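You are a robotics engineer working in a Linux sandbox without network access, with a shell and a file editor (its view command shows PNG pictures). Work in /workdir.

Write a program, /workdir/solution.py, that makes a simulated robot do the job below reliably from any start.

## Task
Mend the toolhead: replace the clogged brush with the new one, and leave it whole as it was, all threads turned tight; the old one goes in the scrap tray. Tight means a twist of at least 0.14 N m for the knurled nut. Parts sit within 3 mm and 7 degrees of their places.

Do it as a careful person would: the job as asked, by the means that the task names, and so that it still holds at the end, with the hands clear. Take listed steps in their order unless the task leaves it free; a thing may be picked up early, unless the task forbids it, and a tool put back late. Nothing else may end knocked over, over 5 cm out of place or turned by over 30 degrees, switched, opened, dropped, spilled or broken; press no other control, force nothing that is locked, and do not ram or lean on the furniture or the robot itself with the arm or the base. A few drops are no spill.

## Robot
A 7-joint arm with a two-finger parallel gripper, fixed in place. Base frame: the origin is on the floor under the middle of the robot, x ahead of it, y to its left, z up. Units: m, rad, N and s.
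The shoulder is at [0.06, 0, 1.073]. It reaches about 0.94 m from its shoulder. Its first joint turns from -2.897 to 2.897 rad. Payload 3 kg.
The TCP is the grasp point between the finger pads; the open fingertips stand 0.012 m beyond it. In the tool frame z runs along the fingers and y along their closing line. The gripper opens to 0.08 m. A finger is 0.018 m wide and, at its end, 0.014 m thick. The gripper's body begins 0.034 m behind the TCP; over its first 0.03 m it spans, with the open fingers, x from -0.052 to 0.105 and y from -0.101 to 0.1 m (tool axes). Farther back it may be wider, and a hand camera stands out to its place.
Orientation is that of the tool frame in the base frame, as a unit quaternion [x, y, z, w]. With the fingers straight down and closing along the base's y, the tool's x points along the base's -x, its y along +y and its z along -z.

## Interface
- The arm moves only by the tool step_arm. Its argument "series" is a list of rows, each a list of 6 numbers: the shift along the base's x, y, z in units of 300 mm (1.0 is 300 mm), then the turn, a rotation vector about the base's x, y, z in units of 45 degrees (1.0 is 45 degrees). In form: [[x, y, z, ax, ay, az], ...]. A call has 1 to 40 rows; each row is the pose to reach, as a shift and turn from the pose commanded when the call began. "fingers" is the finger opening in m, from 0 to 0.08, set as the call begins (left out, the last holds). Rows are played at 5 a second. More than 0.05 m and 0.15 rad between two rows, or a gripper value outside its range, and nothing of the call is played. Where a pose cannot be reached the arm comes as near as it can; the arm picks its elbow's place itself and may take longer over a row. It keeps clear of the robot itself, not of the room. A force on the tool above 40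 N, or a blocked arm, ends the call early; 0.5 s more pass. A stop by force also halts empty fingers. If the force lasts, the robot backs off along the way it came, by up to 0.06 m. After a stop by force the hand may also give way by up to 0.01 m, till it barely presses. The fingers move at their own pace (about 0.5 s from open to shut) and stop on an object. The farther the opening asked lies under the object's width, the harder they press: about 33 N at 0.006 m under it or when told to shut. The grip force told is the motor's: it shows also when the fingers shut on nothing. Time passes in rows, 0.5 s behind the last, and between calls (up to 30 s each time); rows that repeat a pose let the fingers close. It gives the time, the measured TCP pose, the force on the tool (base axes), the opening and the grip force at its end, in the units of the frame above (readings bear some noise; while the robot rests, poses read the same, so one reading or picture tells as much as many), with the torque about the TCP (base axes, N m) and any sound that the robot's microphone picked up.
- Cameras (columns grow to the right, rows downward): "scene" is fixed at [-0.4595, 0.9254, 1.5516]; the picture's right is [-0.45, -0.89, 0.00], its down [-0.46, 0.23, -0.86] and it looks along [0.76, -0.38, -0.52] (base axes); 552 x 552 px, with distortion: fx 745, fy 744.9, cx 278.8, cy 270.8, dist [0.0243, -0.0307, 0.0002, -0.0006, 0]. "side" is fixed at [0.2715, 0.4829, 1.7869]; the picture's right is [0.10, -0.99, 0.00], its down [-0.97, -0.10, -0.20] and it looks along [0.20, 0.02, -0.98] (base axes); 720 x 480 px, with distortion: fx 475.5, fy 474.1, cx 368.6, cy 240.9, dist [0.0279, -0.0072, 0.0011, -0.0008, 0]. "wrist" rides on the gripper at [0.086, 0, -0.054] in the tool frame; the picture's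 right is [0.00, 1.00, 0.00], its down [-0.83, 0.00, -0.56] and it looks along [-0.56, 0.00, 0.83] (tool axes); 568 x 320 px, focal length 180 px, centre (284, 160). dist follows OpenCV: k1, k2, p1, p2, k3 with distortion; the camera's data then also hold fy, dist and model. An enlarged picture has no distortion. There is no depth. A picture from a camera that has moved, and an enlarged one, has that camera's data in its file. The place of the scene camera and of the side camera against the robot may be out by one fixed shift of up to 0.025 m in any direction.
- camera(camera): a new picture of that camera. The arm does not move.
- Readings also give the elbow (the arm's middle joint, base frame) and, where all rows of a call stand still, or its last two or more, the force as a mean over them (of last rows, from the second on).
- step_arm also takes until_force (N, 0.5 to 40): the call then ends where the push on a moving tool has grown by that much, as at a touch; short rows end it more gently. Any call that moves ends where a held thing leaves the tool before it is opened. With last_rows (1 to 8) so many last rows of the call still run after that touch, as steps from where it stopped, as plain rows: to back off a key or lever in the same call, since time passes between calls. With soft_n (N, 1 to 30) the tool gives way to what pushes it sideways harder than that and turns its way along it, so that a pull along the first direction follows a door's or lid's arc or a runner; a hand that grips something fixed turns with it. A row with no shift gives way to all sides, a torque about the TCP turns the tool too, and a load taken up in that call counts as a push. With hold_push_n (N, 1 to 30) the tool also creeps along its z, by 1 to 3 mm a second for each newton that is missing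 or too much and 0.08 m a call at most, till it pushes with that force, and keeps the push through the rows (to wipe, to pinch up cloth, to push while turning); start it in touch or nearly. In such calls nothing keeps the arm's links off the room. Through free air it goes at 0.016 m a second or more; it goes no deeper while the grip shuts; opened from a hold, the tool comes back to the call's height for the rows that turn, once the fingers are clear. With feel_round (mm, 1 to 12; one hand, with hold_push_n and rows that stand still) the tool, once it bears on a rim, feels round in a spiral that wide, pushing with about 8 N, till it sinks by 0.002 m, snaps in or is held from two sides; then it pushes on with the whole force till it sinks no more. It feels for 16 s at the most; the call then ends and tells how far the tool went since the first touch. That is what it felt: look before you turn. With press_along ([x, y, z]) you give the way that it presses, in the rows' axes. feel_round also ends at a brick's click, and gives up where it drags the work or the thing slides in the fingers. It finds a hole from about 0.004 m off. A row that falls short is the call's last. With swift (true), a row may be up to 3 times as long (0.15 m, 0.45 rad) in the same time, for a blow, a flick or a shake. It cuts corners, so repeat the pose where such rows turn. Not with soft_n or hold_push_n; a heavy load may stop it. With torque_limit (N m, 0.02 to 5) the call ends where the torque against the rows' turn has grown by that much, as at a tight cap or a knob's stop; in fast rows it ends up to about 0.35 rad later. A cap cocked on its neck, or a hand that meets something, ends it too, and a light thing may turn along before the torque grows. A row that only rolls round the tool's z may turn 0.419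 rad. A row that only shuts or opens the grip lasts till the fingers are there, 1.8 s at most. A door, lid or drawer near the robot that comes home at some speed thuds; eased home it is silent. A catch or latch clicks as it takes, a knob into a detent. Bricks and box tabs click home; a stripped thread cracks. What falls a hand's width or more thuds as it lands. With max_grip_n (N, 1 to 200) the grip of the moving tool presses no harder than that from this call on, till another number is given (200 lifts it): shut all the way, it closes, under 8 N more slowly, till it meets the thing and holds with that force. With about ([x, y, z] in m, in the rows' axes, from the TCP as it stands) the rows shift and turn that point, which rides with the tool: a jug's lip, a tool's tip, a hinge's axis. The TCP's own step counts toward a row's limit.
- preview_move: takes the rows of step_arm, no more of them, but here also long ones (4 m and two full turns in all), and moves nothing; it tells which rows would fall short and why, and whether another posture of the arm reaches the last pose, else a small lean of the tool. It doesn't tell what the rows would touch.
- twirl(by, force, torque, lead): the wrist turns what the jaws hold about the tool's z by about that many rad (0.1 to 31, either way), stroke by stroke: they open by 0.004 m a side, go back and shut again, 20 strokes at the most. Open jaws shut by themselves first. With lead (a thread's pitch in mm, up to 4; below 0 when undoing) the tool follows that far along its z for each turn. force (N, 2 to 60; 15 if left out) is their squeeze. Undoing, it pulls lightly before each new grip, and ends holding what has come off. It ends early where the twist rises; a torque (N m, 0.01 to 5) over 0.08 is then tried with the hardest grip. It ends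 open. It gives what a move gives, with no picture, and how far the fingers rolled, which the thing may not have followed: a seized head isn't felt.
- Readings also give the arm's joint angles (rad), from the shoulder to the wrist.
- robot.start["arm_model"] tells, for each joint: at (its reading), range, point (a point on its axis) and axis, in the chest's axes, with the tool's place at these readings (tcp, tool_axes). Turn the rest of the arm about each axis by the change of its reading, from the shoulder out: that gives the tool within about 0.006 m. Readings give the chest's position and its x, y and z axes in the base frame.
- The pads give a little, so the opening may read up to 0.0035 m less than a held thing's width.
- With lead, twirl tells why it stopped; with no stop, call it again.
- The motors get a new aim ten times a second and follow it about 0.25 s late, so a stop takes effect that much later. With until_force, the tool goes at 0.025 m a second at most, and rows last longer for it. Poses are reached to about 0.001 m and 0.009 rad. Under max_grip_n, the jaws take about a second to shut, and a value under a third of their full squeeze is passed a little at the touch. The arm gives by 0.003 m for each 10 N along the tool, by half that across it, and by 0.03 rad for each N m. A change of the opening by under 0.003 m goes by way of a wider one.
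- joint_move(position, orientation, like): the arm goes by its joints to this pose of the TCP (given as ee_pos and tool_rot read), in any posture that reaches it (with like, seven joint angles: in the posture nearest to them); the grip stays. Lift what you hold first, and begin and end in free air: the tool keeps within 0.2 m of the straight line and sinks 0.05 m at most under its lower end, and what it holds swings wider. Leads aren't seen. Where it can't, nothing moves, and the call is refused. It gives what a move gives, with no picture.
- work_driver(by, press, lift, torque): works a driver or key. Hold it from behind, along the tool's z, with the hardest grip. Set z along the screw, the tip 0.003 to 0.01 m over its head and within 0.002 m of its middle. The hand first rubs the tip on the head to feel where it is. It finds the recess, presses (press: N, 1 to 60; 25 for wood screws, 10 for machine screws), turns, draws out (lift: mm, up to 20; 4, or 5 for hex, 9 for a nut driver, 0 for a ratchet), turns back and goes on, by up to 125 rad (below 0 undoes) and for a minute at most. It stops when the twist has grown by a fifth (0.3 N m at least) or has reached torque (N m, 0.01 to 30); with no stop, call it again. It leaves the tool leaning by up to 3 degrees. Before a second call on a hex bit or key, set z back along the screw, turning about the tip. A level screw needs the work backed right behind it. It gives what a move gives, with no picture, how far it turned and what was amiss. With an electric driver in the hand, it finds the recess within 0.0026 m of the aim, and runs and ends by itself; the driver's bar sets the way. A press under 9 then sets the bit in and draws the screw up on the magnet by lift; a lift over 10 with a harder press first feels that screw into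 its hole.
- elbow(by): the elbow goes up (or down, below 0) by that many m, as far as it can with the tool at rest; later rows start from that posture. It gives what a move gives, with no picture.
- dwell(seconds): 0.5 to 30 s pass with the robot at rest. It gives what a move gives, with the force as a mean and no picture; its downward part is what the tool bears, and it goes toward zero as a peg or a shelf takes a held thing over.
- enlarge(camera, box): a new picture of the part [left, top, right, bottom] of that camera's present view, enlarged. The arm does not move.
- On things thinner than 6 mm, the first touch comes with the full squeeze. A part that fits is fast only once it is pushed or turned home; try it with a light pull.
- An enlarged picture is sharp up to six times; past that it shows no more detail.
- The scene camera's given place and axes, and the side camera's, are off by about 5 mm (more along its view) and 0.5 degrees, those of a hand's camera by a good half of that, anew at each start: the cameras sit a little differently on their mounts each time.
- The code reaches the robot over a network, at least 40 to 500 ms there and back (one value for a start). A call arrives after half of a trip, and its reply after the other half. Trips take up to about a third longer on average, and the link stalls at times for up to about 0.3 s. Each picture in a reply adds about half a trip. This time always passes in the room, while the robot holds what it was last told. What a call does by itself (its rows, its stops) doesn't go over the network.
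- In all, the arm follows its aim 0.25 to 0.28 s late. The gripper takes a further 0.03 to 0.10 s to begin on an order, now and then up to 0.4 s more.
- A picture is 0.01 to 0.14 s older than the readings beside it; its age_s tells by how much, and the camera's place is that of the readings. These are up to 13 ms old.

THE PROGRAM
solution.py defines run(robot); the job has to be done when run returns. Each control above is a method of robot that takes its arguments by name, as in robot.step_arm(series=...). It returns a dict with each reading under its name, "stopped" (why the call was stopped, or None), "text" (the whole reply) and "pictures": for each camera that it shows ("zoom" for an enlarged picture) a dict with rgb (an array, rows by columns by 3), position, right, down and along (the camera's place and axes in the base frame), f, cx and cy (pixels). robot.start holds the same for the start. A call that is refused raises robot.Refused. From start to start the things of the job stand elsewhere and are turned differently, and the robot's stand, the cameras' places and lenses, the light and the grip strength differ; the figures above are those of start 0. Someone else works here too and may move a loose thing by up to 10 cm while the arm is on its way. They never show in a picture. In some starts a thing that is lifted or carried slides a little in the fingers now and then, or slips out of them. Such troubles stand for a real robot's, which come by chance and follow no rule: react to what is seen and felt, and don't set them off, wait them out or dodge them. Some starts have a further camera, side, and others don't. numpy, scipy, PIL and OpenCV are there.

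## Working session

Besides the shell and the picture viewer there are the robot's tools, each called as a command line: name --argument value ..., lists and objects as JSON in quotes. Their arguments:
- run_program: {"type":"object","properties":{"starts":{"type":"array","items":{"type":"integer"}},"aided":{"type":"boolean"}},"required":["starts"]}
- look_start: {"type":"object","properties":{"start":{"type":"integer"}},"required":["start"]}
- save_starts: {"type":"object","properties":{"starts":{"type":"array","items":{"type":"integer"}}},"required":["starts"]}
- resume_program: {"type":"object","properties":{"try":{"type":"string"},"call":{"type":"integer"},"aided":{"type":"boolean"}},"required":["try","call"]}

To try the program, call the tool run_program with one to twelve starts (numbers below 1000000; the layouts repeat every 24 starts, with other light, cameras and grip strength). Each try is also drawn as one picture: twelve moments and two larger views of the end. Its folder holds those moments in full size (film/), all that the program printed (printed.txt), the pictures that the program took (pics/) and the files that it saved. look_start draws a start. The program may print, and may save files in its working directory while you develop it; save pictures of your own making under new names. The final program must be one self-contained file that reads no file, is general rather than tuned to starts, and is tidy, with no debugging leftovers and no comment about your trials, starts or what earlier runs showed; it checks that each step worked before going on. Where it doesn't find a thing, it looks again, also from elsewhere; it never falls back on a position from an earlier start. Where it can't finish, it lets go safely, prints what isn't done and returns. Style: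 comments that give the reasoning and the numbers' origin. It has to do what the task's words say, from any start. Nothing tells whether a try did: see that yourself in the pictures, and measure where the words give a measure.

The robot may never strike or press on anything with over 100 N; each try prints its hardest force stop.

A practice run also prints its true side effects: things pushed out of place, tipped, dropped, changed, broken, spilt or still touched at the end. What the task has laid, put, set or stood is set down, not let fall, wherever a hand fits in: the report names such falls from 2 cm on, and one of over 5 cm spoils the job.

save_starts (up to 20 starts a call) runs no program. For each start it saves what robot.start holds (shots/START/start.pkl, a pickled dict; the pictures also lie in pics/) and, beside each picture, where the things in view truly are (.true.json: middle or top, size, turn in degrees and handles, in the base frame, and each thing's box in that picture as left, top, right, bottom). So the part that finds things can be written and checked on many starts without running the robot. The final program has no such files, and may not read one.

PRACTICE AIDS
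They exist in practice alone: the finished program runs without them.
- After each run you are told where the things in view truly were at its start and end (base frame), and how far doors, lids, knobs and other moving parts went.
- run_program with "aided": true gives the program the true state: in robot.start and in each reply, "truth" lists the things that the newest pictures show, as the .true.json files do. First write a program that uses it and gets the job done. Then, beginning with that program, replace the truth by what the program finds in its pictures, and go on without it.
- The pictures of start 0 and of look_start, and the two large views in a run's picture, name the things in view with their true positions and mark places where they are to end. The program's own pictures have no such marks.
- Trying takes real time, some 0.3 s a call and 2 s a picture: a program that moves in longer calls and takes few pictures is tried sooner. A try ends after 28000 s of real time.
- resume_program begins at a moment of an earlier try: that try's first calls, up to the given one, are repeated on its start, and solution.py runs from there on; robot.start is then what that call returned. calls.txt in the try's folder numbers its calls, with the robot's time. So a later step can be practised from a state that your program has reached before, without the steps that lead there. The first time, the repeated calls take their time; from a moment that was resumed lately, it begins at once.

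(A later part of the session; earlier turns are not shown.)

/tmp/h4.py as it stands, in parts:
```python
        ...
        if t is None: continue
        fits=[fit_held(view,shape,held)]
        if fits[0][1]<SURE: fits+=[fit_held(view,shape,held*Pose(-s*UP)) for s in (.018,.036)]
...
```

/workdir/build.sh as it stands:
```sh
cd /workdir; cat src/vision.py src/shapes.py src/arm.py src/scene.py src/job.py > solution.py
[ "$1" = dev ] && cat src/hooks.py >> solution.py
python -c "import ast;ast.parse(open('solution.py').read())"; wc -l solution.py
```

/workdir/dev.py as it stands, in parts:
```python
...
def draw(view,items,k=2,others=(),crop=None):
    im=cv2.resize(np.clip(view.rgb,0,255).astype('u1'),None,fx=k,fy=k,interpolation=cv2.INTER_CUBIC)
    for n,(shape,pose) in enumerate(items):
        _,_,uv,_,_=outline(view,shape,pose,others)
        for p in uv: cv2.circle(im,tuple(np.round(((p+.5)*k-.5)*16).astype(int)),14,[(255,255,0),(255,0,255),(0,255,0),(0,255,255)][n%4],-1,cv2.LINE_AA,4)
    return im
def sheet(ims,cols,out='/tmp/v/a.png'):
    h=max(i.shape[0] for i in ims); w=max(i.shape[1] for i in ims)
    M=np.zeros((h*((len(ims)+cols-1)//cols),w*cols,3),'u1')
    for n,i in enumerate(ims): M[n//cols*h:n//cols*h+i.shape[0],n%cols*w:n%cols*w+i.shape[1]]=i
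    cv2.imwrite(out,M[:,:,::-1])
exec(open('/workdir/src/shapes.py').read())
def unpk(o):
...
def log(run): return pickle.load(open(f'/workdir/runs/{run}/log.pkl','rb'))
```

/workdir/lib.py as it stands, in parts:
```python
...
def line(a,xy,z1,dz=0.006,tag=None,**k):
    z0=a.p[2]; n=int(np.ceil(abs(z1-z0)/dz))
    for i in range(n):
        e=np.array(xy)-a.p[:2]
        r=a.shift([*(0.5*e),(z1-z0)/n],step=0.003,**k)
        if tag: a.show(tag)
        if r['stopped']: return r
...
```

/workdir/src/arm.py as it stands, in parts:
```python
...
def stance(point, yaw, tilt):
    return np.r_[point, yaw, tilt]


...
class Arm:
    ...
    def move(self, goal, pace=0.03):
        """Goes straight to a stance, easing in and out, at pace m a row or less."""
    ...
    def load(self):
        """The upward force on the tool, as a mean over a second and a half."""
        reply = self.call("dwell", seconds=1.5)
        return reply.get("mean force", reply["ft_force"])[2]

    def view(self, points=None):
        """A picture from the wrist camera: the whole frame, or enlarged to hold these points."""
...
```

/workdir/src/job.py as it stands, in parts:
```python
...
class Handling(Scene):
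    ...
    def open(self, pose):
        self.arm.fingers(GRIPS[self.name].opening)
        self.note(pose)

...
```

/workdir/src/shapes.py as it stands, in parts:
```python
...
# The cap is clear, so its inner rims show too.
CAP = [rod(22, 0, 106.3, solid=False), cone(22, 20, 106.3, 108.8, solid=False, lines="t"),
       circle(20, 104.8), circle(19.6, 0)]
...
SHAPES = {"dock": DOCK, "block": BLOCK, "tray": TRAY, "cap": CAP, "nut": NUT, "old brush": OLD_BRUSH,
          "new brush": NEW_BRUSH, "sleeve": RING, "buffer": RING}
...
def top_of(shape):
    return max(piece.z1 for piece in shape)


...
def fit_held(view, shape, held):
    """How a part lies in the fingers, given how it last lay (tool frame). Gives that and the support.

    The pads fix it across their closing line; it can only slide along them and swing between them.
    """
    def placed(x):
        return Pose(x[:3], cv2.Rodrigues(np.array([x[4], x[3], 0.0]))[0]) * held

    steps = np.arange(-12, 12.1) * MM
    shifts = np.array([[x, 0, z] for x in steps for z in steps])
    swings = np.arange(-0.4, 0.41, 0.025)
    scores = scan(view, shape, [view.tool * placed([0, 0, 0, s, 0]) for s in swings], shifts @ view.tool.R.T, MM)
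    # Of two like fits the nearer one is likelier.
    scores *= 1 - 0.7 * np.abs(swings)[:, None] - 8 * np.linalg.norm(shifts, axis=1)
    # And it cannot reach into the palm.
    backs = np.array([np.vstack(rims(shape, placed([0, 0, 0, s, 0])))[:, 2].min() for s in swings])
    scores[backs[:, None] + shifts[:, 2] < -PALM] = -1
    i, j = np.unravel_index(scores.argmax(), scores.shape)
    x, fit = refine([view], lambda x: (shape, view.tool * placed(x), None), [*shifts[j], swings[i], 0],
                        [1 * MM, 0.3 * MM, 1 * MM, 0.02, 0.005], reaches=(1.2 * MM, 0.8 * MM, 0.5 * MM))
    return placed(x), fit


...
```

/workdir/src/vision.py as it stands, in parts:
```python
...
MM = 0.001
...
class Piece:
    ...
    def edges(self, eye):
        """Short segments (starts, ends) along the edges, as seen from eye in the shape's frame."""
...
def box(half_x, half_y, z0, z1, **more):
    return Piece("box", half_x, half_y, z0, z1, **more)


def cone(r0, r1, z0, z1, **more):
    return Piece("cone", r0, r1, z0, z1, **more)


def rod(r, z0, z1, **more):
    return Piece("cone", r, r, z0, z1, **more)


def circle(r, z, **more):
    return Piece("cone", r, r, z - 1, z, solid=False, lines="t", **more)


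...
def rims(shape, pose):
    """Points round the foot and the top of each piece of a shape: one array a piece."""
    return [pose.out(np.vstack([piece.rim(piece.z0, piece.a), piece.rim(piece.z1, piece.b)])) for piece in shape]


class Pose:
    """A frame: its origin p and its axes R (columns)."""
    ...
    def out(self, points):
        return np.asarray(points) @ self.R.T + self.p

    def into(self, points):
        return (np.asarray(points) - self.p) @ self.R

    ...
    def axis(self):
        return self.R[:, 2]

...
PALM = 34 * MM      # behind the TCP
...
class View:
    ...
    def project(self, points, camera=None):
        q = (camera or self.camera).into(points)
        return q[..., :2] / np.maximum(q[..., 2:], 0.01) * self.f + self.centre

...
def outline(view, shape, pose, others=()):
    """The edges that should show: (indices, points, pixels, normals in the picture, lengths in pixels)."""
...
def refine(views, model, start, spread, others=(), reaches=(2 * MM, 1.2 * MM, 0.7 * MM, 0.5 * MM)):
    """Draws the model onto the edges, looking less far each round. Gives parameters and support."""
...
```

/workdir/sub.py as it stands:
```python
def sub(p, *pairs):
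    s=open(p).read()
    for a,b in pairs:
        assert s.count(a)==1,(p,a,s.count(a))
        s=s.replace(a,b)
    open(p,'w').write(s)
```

```bash
cd /workdir && python - <<'E'
from sub import sub
sub('src/shapes.py',('''    # And it cannot reach into the palm.
    backs = np.array([np.vstack(rims(shape, placed([0, 0, 0, s, 0])))[:, 2].min() for s in swings])
    scores[backs[:, None] + shifts[:, 2] < -PALM] = -1
''',''))
E
cat > /tmp/h5.py <<'E'
import sys,re,glob; sys.path.insert(0,'/workdir')
from dev import *
N={'cap':'storage cap','nut':'knurled nut','old brush':'clogged brush','new brush':'new brush','buffer':'rubber buffer','sleeve':'brass sleeve'}
def stay(view,shape,held):
    def placed(x): return Pose(x[:3], cv2.Rodrigues(np.array([x[4], x[3], 0.0]))[0]) * held
    x, fit = refine([view], lambda x: (shape, view.tool * placed(x), None), np.zeros(5),[1 * MM, 0.3 * MM, 1 * MM, 0.02, 0.005], reaches=(1.2 * MM, 0.8 * MM, 0.5 * MM))
    return placed(x),fit
S={}
for d in sorted(glob.glob('runs/02[5-9]_*')):
    try: L=pickle.load(open(d+'/log.pkl','rb'))
    except Exception: continue
    for e in L:
        if e[0]!='held': continue
        view,shape,held,(P,sup)=unpk(e[2]); name=e[1]
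        if d.endswith('028_start31') and view.no>400: continue
        T=e[3].get(N[name],{}); t=T.get('centre')
        if t is None: continue
        A,fa=stay(view,shape,held); B,fb=fit_held(view,shape,held)
        er=lambda P: (np.linalg.norm((view.tool*P).out([0,0,top_of(SHAPES[name])/2])-t)*1e3, np.degrees(np.arccos(np.clip((view.tool*P).axis[2],-1,1)))-T['tilt'])
        a,b=er(A),er(B)
        if abs(a[0]-b[0])>1 or abs(a[1]-b[1])>1: print(d[5:],view.no,name,'stay %.2f (%.1f mm %.1f deg)'%(fa,*a),'scan %.2f (%.1f mm %.1f deg)'%(fb,*b))
        S.setdefault(name,[]).append(fa)
for n,s in S.items(): print(n,len(s),np.percentile(s,[5,10,25,50]).round(2))
E
python /tmp/h5.py
```

```text
025_start2 176 buffer stay 0.92 (2.4 mm 1.1 deg) scan 0.98 (0.8 mm 1.6 deg)
025_start4 154 buffer stay 0.90 (1.2 mm 0.7 deg) scan 0.96 (1.0 mm 2.4 deg)
025_start4 253 new brush stay 0.82 (0.4 mm 0.5 deg) scan 0.78 (2.0 mm 0.4 deg)
025_start7 164 buffer stay 0.90 (3.5 mm 0.6 deg) scan 0.97 (0.6 mm 1.2 deg)
025_start7 261 new brush stay 0.52 (3.2 mm -1.2 deg) scan 0.80 (1.8 mm -0.5 deg)
028_start24 40 cap stay 0.15 (15.1 mm -0.3 deg) scan 0.53 (2.8 mm 0.4 deg)
028_start24 47 cap stay 0.48 (3.1 mm -1.2 deg) scan 0.63 (1.0 mm -0.2 deg)
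028_start24 164 buffer stay 0.85 (1.9 mm 0.5 deg) scan 0.95 (1.5 mm 1.5 deg)
028_start27 44 cap stay 0.37 (29.6 mm -1.6 deg) scan 0.32 (21.0 mm -1.6 deg)
028_start27 60 cap stay 0.34 (30.2 mm -0.6 deg) scan 0.26 (21.0 mm 3.7 deg)
028_start27 75 cap stay 0.33 (29.1 mm -0.5 deg) scan 0.30 (17.8 mm 6.6 deg)
028_start27 412 cap stay 0.13 (8.0 mm -0.5 deg) scan 0.73 (0.5 mm -0.6 deg)
028_start29 42 cap stay 0.54 (0.9 mm 0.4 deg) scan 0.56 (4.7 mm 3.4 deg)
028_start29 198 buffer stay 0.96 (1.7 mm 2.0 deg) scan 0.95 (1.0 mm 0.3 deg)
028_start30 304 nut stay 0.61 (1.3 mm 1.3 deg) scan 0.93 (1.1 mm 0.2 deg)
028_start31 45 cap stay 0.63 (2.7 mm 0.5 deg) scan 0.75 (0.7 mm 0.2 deg)
028_start31 155 buffer stay 0.98 (1.2 mm 1.5 deg) scan 0.92 (2.6 mm 2.6 deg)
028_start31 381 cap stay 0.28 (20.7 mm -0.7 deg) scan 0.37 (30.0 mm 14.9 deg)
028_start31 400 cap stay 0.28 (20.9 mm -0.3 deg) scan 0.35 (28.0 mm 14.8 deg)
028_start32 110 nut stay 0.61 (0.5 mm 1.3 deg) scan 0.96 (1.6 mm -0.6 deg)
028_start33 45 cap stay 0.59 (1.7 mm 0.2 deg) scan 0.74 (0.7 mm 0.4 deg)
028_start33 329 nut stay 0.57 (1.4 mm 1.6 deg) scan 0.95 (0.7 mm 0.4 deg)
028_start33 406 cap stay 0.63 (2.1 mm -0.3 deg) scan 0.63 (1.0 mm -0.6 deg)
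028_start35 43 cap stay 0.76 (1.5 mm 0.1 deg) scan 0.65 (1.8 mm 2.0 deg)
028_start35 48 cap stay 0.52 (1.1 mm -1.8 deg) scan 0.78 (0.9 mm -0.1 deg)
028_start35 119 nut stay 0.49 (1.7 mm 1.2 deg) scan 0.97 (1.0 mm 0.2 deg)
028_start35 160 buffer stay 0.96 (1.3 mm -0.3 deg) scan 0.97 (1.4 mm 1.2 deg)
028_start35 307 nut stay 0.56 (1.4 mm 3.3 deg) scan 0.96 (1.6 mm 0.3 deg)
029_start48 49 cap stay 0.74 (1.3 mm 0.3 deg) scan 0.67 (2.4 mm 0.6 deg)
029_start51 153 buffer stay 0.86 (3.2 mm 0.9 deg) scan 0.95 (0.8 mm 2.4 deg)
029_start51 157 buffer stay 0.92 (1.6 mm -0.7 deg) scan 0.94 (1.1 mm -1.7 deg)
029_start51 327 nut stay 0.59 (1.5 mm 2.0 deg) scan 0.93 (1.0 mm -0.4 deg)
029_start51 395 cap stay 0.66 (0.5 mm -0.3 deg) scan 0.65 (1.5 mm -1.7 deg)
029_start52 646 buffer stay 0.30 (4.8 mm -14.7 deg) scan 0.69 (1.1 mm 1.3 deg)
029_start52 652 buffer stay 0.76 (0.8 mm -13.6 deg) scan 0.65 (13.1 mm -13.7 deg)
029_start53 166 buffer stay 0.96 (0.8 mm 0.1 deg) scan 0.94 (0.9 mm 2.8 deg)
029_start54 129 nut stay 0.64 (0.7 mm 3.4 deg) scan 0.96 (0.8 mm 0.6 deg)
029_start55 153 buffer stay 0.90 (1.4 mm 0.8 deg) scan 0.95 (1.1 mm 1.8 deg)
029_start57 149 buffer stay 0.91 (1.8 mm 0.5 deg) scan 0.98 (0.7 mm 2.1 deg)
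029_start58 189 buffer stay 0.87 (1.5 mm 0.2 deg) scan 0.99 (0.8 mm 1.3 deg)
029_start58 278 new brush stay 0.45 (5.8 mm -0.9 deg) scan 0.81 (0.8 mm -0.7 deg)
029_start59 47 cap stay 0.49 (1.3 mm -0.8 deg) scan 0.64 (4.2 mm 3.0 deg)
029_start59 222 buffer stay 0.84 (1.7 mm -0.0 deg) scan 0.86 (1.7 mm 1.5 deg)
029_start59 268 old brush stay 0.91 (3.9 mm 0.1 deg) scan 0.87 (2.6 mm 0.3 deg)
029_start59 363 nut stay 0.91 (1.2 mm 1.2 deg) scan 0.95 (2.3 mm 0.7 deg)
029_start59 439 cap stay 0.61 (2.1 mm 0.4 deg) scan 0.62 (5.0 mm 3.7 deg)
029_start59 461 cap stay 0.49 (1.7 mm -2.6 deg) scan 0.54 (2.7 mm -1.3 deg)
029_start59 467 cap stay 0.53 (1.3 mm -1.8 deg) scan 0.60 (4.7 mm -0.9 deg)
029_start59 473 cap stay 0.50 (1.8 mm -1.5 deg) scan 0.59 (5.0 mm -0.7 deg)
029_start59 479 cap stay 0.52 (1.2 mm -2.4 deg) scan 0.51 (2.8 mm -0.6 deg)
029_start59 486 cap stay 0.50 (1.9 mm -1.5 deg) scan 0.50 (3.4 mm 0.0 deg)
029_start59 497 cap stay 0.62 (0.9 mm -1.7 deg) scan 0.61 (3.8 mm -1.0 deg)
cap 81 [0.33 0.49 0.54 0.6 ]
nut 75 [0.6  0.82 0.86 0.93]
buffer 46 [0.84 0.87 0.91 0.95]
old brush 45 [0.79 0.8  0.83 0.86]
new brush 40 [0.53 0.58 0.64 0.75]
```

```bash
cd /workdir && cat > /tmp/h6.py <<'E'
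import sys; sys.path.insert(0,'/workdir')
from dev import *
ims=[]
for run,nos in (('029_start59',(47,)),('029_start48',(45,)),('028_start29',(42,)),('029_start74',(46,))):
  for e in log(run):
    if e[0]!='held': continue
    view,shape,held,(P,sup)=unpk(e[2])
    if view.no in nos:
        c=view.project((view.tool*held).out([0.02,0,.106])); k=3.5
        x0,y0=int((c[0]-120)*k),int((min(c[1],285)-45)*k)
        a=draw(view,[],k)[y0:y0+280,x0:x0+840]; a=np.clip((a.astype(float)-a.mean())*2.2+128,0,255).astype('u1')
        b=draw(view,[([p],view.tool*held) for p in shape[:3]],k)[y0:y0+280,x0:x0+840]
        ims+=[a,b]
sheet(ims,2)
E
python /tmp/h6.py
```

```text
(no output)
```

View /tmp/v/a.png

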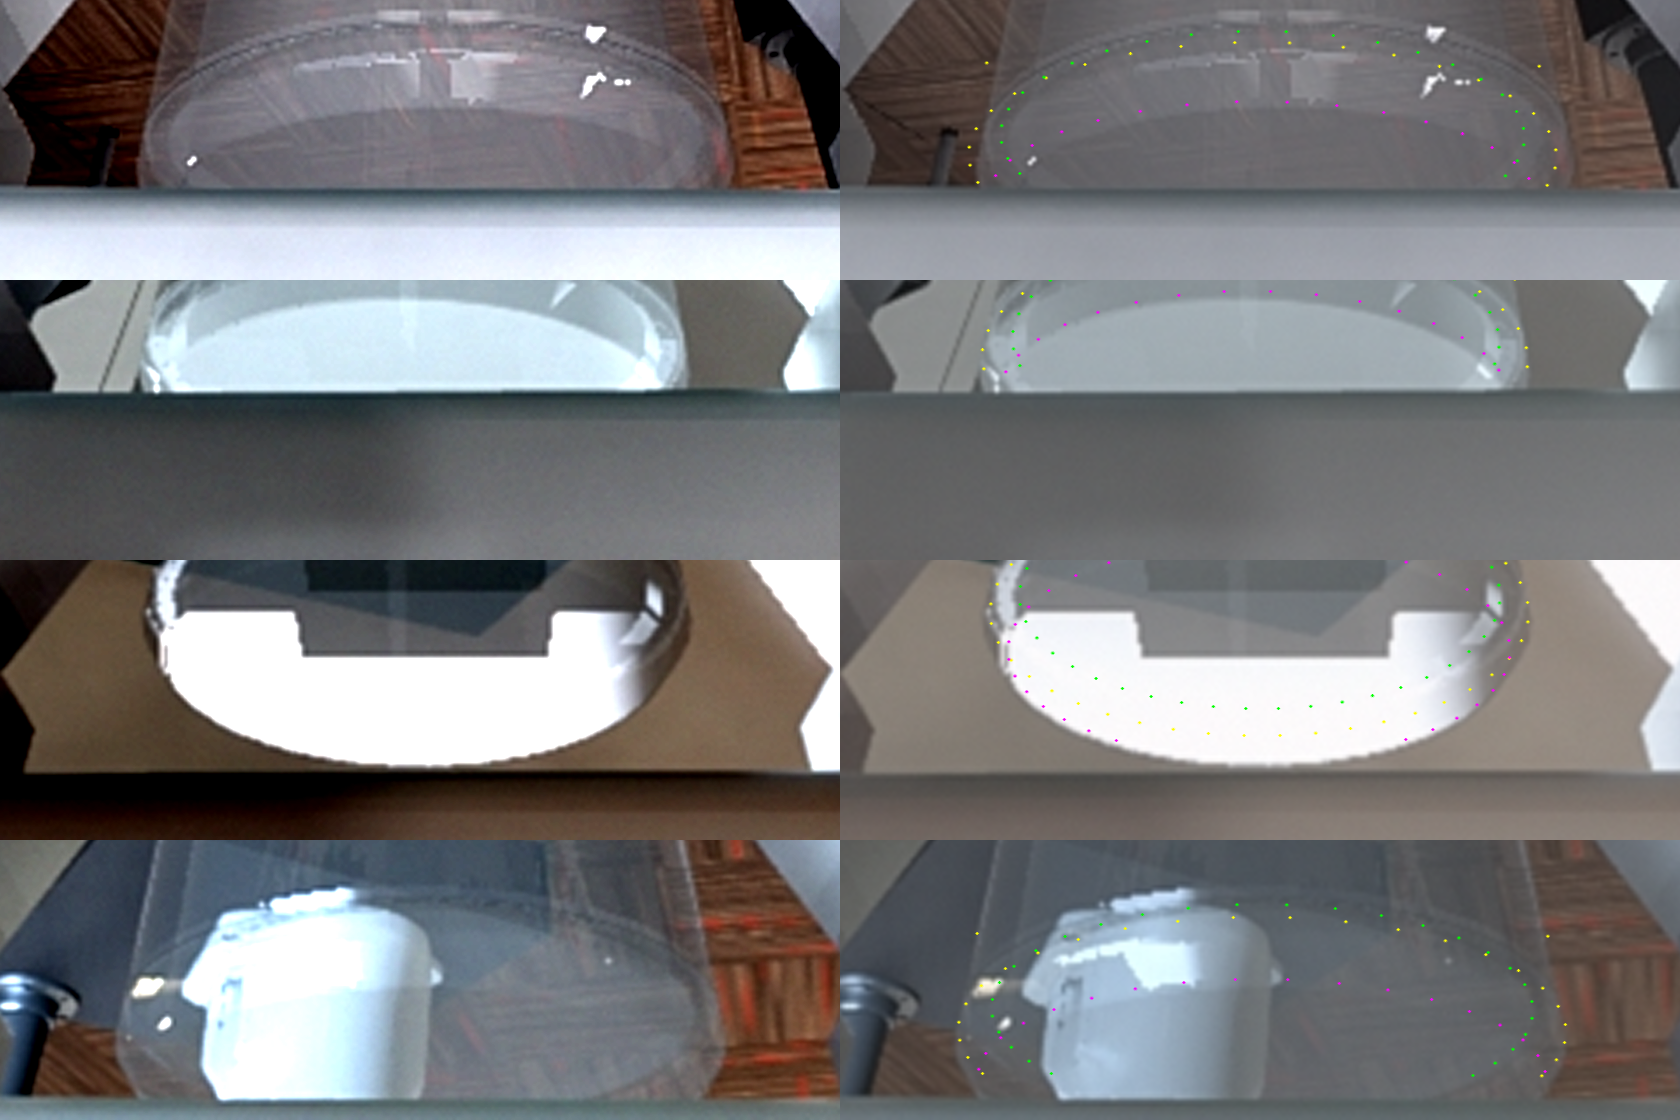

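```bash
cd /workdir && cat > /tmp/h7.py <<'E'
import sys,re,glob; sys.path.insert(0,'/workdir')
from dev import *
V=[]
for d in sorted(glob.glob('runs/02[89]_*')):
    last=0
    for e in pickle.load(open(d+'/log.pkl','rb')):
        if e[0]!='held' or e[1]!='cap': continue
        view,shape,held,(P,sup)=unpk(e[2]); t=e[3]['storage cap']['centre']
        first=view.no-last>25; last=view.no
        if first and np.linalg.norm((view.tool*held).out([0,0,.0544])-t)<.0025 and e[3]['storage cap']['tilt']<2 and view.no<480: V.append((view,held,t))
print(len(V))
def stay(view,shape,held):
    def placed(x): return Pose(x[:3], cv2.Rodrigues(np.array([x[4], x[3], 0.0]))[0]) * held
    x, fit = refine([view], lambda x: (shape, view.tool * placed(x), None), np.zeros(5),[1 * MM, 0.7 * MM, 1 * MM, 0.02, 0.01], reaches=(1.6*MM,1.2 * MM, 0.8 * MM, 0.5 * MM))
    return placed(x),fit,x
def cap(p): return [rod(22, 0, p[0], solid=False), cone(22, p[1], p[0], 108.8, solid=False, lines="t"), circle(p[3], p[2]), circle(p[4], 0)]
def ev(p): 
    r=[stay(v,cap(p),h) for v,h,t in V]; return np.mean([x[1] for x in r]), np.array([x[2] for x in r])
p=np.array([106.3,20,104.8,20,19.6]); b,X=ev(p); print(p,b,X.mean(0),X.std(0))
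for it in range(2):
    for k in range(5):
        for s in (-1,-.5,.5):
            q=p.copy(); q[k]+=s*(1 if k in(0,2) else .7); f,Y=ev(q)
            if f>b+.002: b,best,X=f,q,Y; print(q,round(f,3),flush=True); p2=q
        p=locals().get('p2',p)
print(p,b,X.mean(0),X.std(0))
E
timeout 560 python /tmp/h7.py
```

```text
31
[106.3  20.  104.8  20.   19.6] 0.6402842251137494 [-0.0001  0.      0.     -0.0024 -0.0001] [0.0005 0.0002 0.0003 0.0055 0.0061]
[105.3  20.  104.8  20.   19.6] 0.648
[105.8  20.  104.8  20.   19.6] 0.655
[106.8  20.  104.8  20.   19.6] 0.663
[106.8   19.65 104.8   20.    19.6 ] 0.665
[106.8   19.65 104.8   20.    19.6 ] 0.665127968135678 [-0.     -0.     -0.0002 -0.0024 -0.0003] [0.0005 0.0002 0.0004 0.0045 0.0061]
```

```bash
cd /workdir && python - <<'E'
from sub import sub
sub('src/shapes.py',('''    x, fit = refine([view], lambda x: (shape, view.tool * placed(x), None), [*shifts[j], swings[i], 0],
                        [1 * MM, 0.3 * MM, 1 * MM, 0.02, 0.005], reaches=(1.2 * MM, 0.8 * MM, 0.5 * MM))
    return placed(x), fit
''','''    stayed, slid = (refine([view], lambda x: (shape, view.tool * placed(x), None), start,
                           [MM, 0.7 * MM, MM, 0.02, 0.007], reaches=(1.6 * MM, 1.2 * MM, 0.8 * MM, 0.5 * MM))
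                    for start in (np.zeros(5), [*shifts[j], swings[i], 0]))
    # From one side a slide with a swing can look like neither, so it has to explain clearly more of the outline.
    x, fit = slid if 1 - slid[1] < 0.72 * (1 - stayed[1]) else stayed
    return placed(x), fit
'''),
('''CAP = [rod(22, 0, 106.3, solid=False), cone(22, 20, 106.3, 108.8, solid=False, lines="t"),''','''CAP = [rod(22, 0, 106.8, solid=False), cone(22, 19.7, 106.8, 108.8, solid=False, lines="t"),'''))
E
sed -i 's/fits=\[fit_held(view,shape,held)\]/shape=CAP if name=="cap" else shape; fits=[fit_held(view,shape,held)]/' /tmp/h4.py; python /tmp/h4.py
```

```text
028_start24 40 cap old 0.49 (3.0 mm -0.1 deg) new 0.55 (3.2 mm 1.4 deg)
028_start27 44 cap old 0.32 (21.0 mm -1.6 deg) new 0.39 (29.3 mm -1.1 deg)
028_start27 60 cap old 0.22 (22.1 mm -0.5 deg) new 0.55 (1.2 mm -0.3 deg)
028_start27 75 cap old 0.30 (17.8 mm 6.6 deg) new 0.49 (3.1 mm -0.9 deg)
028_start27 191 buffer old 0.95 (1.0 mm 2.6 deg) new 0.94 (1.1 mm 2.5 deg)
028_start31 155 buffer old 0.92 (2.6 mm 2.6 deg) new 0.98 (1.3 mm 1.8 deg)
028_start31 159 buffer old 0.91 (2.3 mm -2.9 deg) new 0.91 (2.3 mm -2.9 deg)
028_start31 381 cap old 0.35 (30.0 mm 15.0 deg) new 0.63 (3.4 mm -0.1 deg)
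028_start31 400 cap old 0.38 (29.5 mm 14.8 deg) new 0.69 (0.9 mm -0.2 deg)
028_start31 406 cap old 0.27 (29.3 mm 14.3 deg) new 0.63 (1.3 mm -0.6 deg)
028_start31 413 cap old 0.34 (30.2 mm 14.3 deg) new 0.66 (1.6 mm -0.2 deg)
028_start31 419 cap old 0.35 (29.8 mm 14.9 deg) new 0.46 (4.3 mm 0.5 deg)
029_start51 153 buffer old 0.95 (0.8 mm 2.4 deg) new 0.95 (0.9 mm 2.6 deg)
029_start51 399 cap old 0.64 (1.0 mm -2.1 deg) new 0.64 (1.1 mm -2.3 deg)
029_start52 652 buffer old 0.65 (13.1 mm -13.7 deg) new 0.74 (0.8 mm -13.6 deg)
029_start53 166 buffer old 0.94 (0.9 mm 2.8 deg) new 0.97 (0.7 mm 0.1 deg)
029_start53 170 buffer old 0.92 (1.5 mm -2.6 deg) new 0.92 (1.5 mm -2.6 deg)
029_start59 47 cap old 0.64 (3.5 mm 2.9 deg) new 0.77 (1.0 mm -0.3 deg)
029_start59 52 cap old 0.69 (1.2 mm -2.7 deg) new 0.54 (3.0 mm -3.6 deg)
029_start59 222 buffer old 0.86 (1.7 mm 1.5 deg) new 0.99 (2.2 mm 2.3 deg)
029_start59 268 old brush old 0.89 (2.6 mm 0.2 deg) new 0.93 (4.0 mm 0.2 deg)
029_start59 439 cap old 0.61 (4.4 mm 3.5 deg) new 0.64 (2.4 mm 0.7 deg)
029_start59 442 cap old 0.66 (1.8 mm -3.0 deg) new 0.56 (4.2 mm -3.4 deg)
029_start59 461 cap old 0.64 (1.1 mm -2.8 deg) new 0.44 (2.0 mm -2.5 deg)
029_start59 479 cap old 0.67 (0.9 mm -2.5 deg) new 0.54 (1.5 mm -2.3 deg)
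029_start59 486 cap old 0.63 (1.3 mm -1.5 deg) new 0.65 (3.7 mm 0.6 deg)
cap 70 [1.1  0.41 1.06 0.34 0.65] [29.44 14.27  3.54  2.31  0.83] 0.39
nut 64 [1.38 0.44 1.37 0.41 0.95] [2.17 0.85 2.17 0.78 0.98] 0.81
buffer 38 [1.09 1.65 1.08 1.56 0.96] [2.36 2.83 2.1  2.64 0.99] 0.69
old brush 37 [1.58 0.34 1.47 0.35 0.88] [2.65 0.86 2.8  0.91 0.94] 0.78
new brush 34 [1.29 0.3  1.29 0.38 0.76] [2.5  0.73 2.75 0.8  0.85] 0.59
```

```bash
cd /workdir && ls runs/029_start52/film | head -20; python - <<'E'
import cv2,glob,numpy as np
fs=sorted(glob.glob('/workdir/runs/029_start52/film/*'))
print([cv2.imread(f).shape for f in fs[:2]])
E
```

```text
00_0s.png
01_53s.png
02_91s.png
03_138s.png
04_199s.png
05_284s.png
06_352s.png
07_492s.png
08_679s.png
09_838s.png
10_982s.png
11_1110s.png
[(400, 640, 3), (400, 640, 3)]
```

View /workdir/runs/029_start52/film.png

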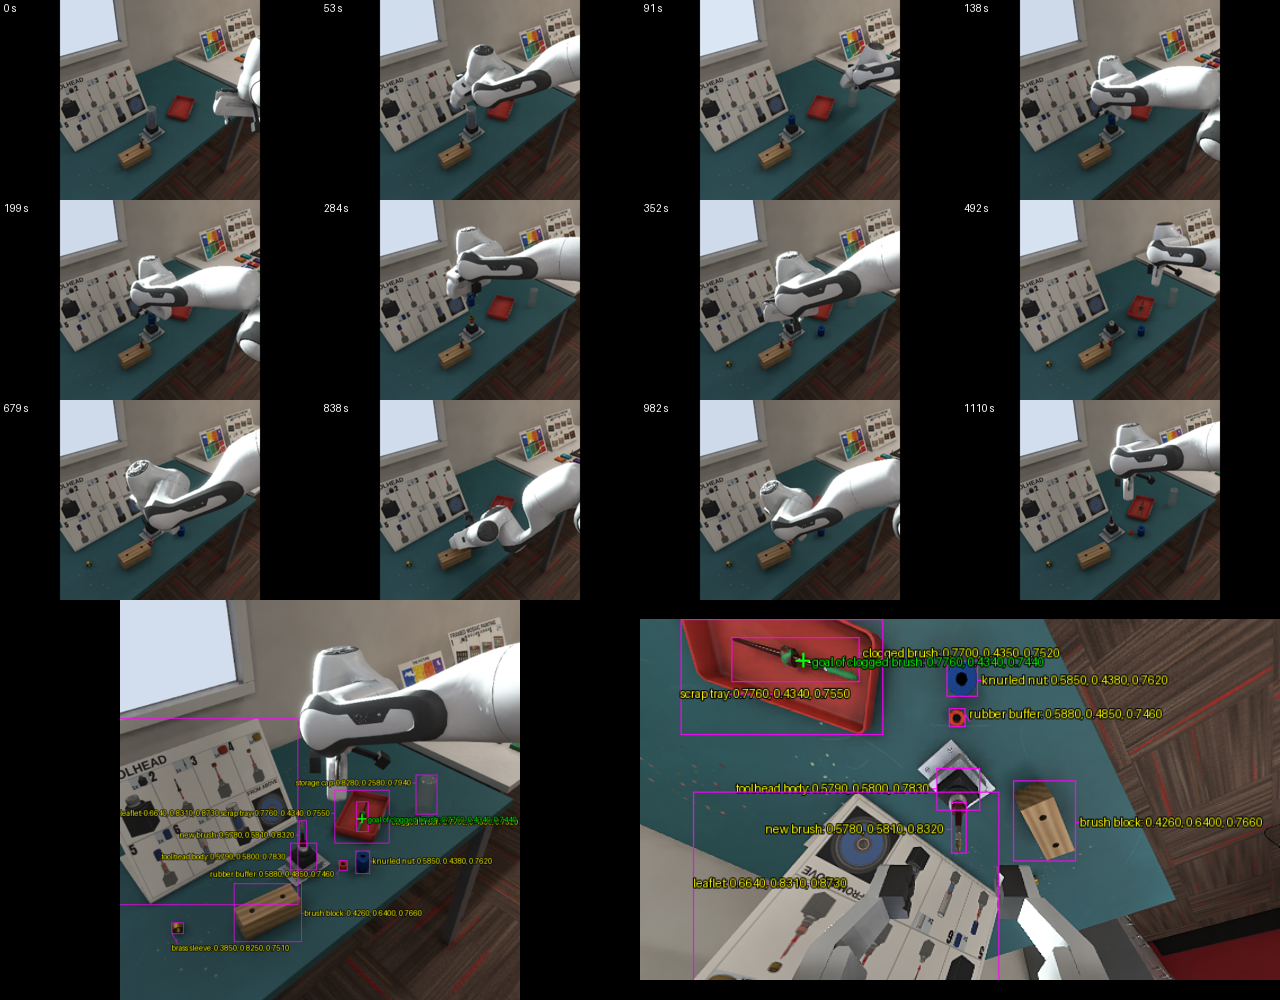

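```bash
cd /workdir && python - <<'E'
import cv2,glob,numpy as np
from dev import sheet
R='/workdir/runs/029_start52/film/'
ims=[]
for f,c in (('11_1110s',(345,150)),('07_492s',(410,130)),('00_0s',(470,200)),('02_91s',(430,140))):
    im=cv2.imread(R+f+'.png')[:,:,::-1]; x,y=c
    ims.append(cv2.resize(im[max(y-70,0):y+70,x-80:x+80],None,fx=4,fy=4,interpolation=cv2.INTER_CUBIC))
sheet(ims,2)
E
ls runs/029_start52/pics | tail -3; ls runs/029_start52/
```

```text
706_zoom.png
723_zoom.json
723_zoom.png
calls.txt
film
film.png
log.pkl
log.txt
pics
printed.txt
sheet0.jpg
sheet1.jpg
sheet2.jpg
sheet3.jpg
solution.py
```

View /tmp/v/a.png

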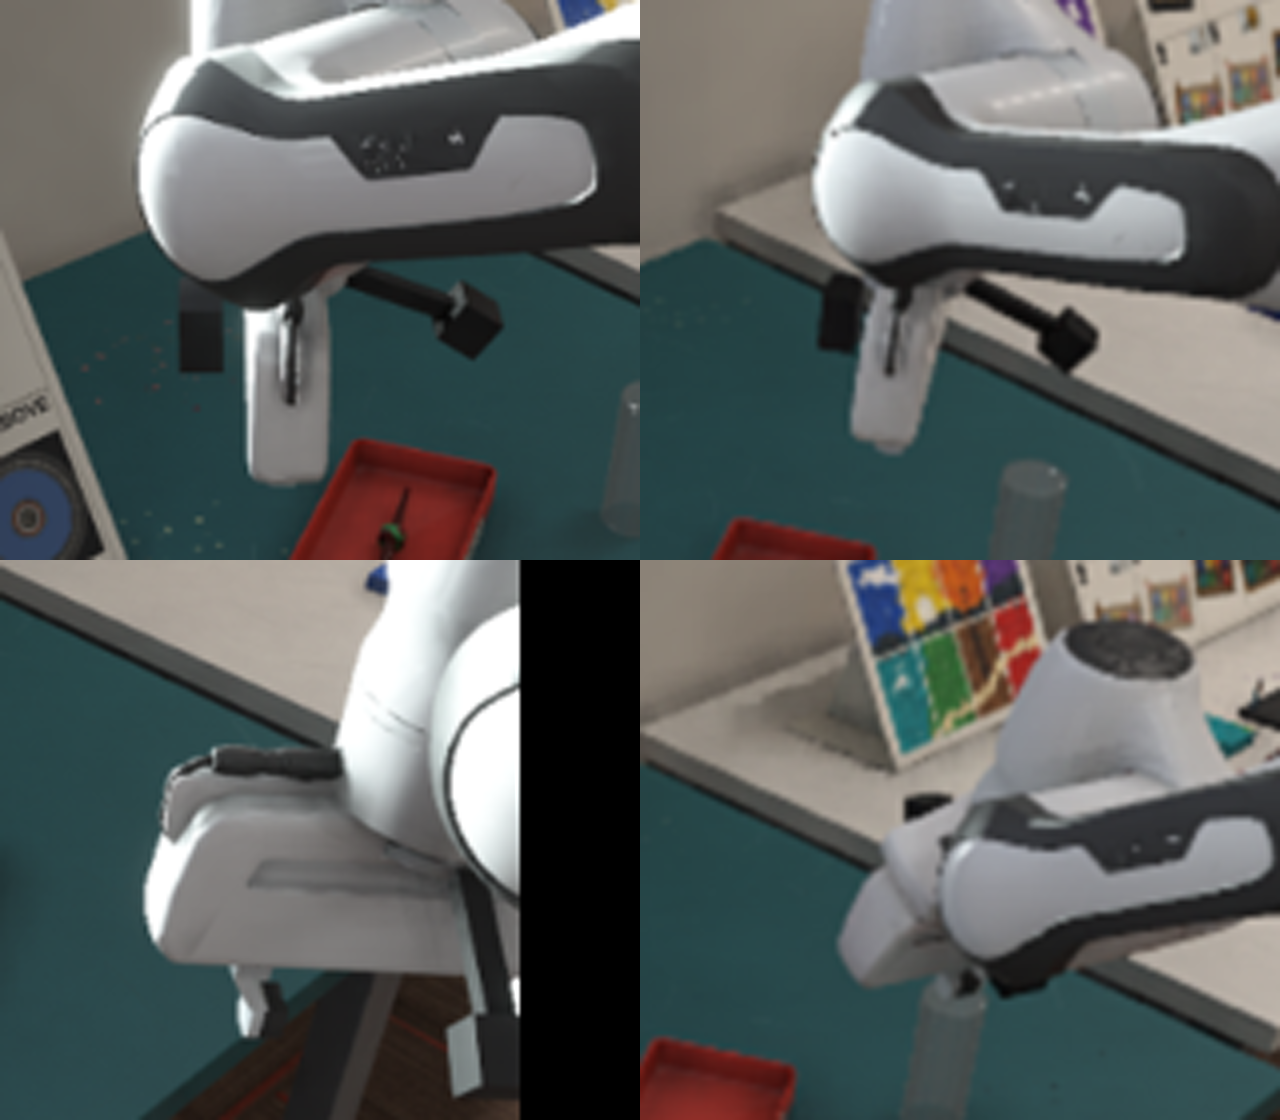

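```bash
cd /workdir && cat src/vision.py src/shapes.py src/arm.py > solution.py && cat >> solution.py <<'E'

def run(robot):
    import pickle
    arm = Arm(robot); cam = robot.start["pictures"]["scene"]; out = []
    P = np.array([0.30, 0.45, 1.08])
    C = Pose(cam["position"], np.array([cam["right"], cam["down"], cam["along"]]).T)
    look = np.arctan2(*(P - C.p)[1::-1])
    for yaw, tilt in ((look + np.pi / 2, 0), (look, -0.55), (look + np.pi, 0.55), (look + np.pi, 0)):
        arm.move(stance(P, yaw, tilt))
        q = C.into(arm.pose.out([0.02, 0, -0.05])); uv = q[:2] / q[2] * cam["f"] + [cam["cx"], cam["cy"]]
        r = robot.enlarge(camera="scene", box=[int(v) for v in (*(uv - 105), *(uv + 105))])
        out.append((r["pictures"]["zoom"], arm.pose.p, arm.pose.R))
    pickle.dump(out, open("hand.pkl", "wb"))
E
```

```text
(no output)
```

run_program --starts '[0]' --aided true

```text
start 0: the program ran to its end; ended at 21 s after 9 calls; force stops 0; side effects: none; picture: runs/030_start0/film.png
truly, at the start (base frame, m): new brush middle [0.364, 0.485, 0.806], turned -29.0 degrees; knurled nut middle [0.474, 0.474, 0.834], turned -45.0 degrees; storage cap middle [0.474, 0.474, 0.849], turned -45.0 degrees; clogged brush middle [0.474, 0.474, 0.832], turned -45.0 degrees; scrap tray top [0.754, 0.394, 0.744], turned -15.0 degrees; toolhead body middle [0.474, 0.474, 0.783], turned -45.0 degrees
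truly, at the end (base frame, m): new brush middle [0.364, 0.485, 0.806], turned -29.0 degrees; knurled nut middle [0.474, 0.474, 0.834], turned -45.0 degrees; storage cap middle [0.474, 0.474, 0.849], turned -45.0 degrees; clogged brush middle [0.474, 0.474, 0.832], turned -45.0 degrees; scrap tray top [0.754, 0.394, 0.744], turned -15.0 degrees; brush block middle [0.333, 0.502, 0.766], turned -29.0 degrees; toolhead body middle [0.474, 0.474, 0.783], turned -45.0 degrees
```

```bash
cd /workdir && bash build.sh dev && cat > /tmp/k1.py <<'E'
import sys; sys.path.insert(0,'/workdir')
from dev import *
ims=[]
M=[box(21,102,-100,-34),box(20,24,-80,-38,x=87),box(15,24,-85,-45,x=-37),box(9,54,-34,12)]
for pic,p,R in pickle.load(open('runs/030_start0/hand.pkl','rb')):
    C=Pose(pic['position'],np.array([pic['right'],pic['down'],pic['along']]).T); T=Pose(p,R)
    k=1.5; im=cv2.resize(pic['rgb'],None,fx=k,fy=k,interpolation=cv2.INTER_CUBIC)
    def px(P):
        q=C.into(T.out(P)); return ((q[:,:2]/q[:,2:]*pic['f']+[pic['cx'],pic['cy']])*k).astype('i4')
    for n,pc in enumerate(M):
        a,b=pc.edges(np.zeros(3))
        for u,v in zip(px(a),px(b)): cv2.line(im,tuple(u.tolist()),tuple(v.tolist()),[(255,255,0),(255,0,255),(0,255,0),(0,255,255)][n],1)
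    ims.append(im)
sheet(ims,2)
E
python /tmp/k1.py
```

```text
1982 solution.py
```

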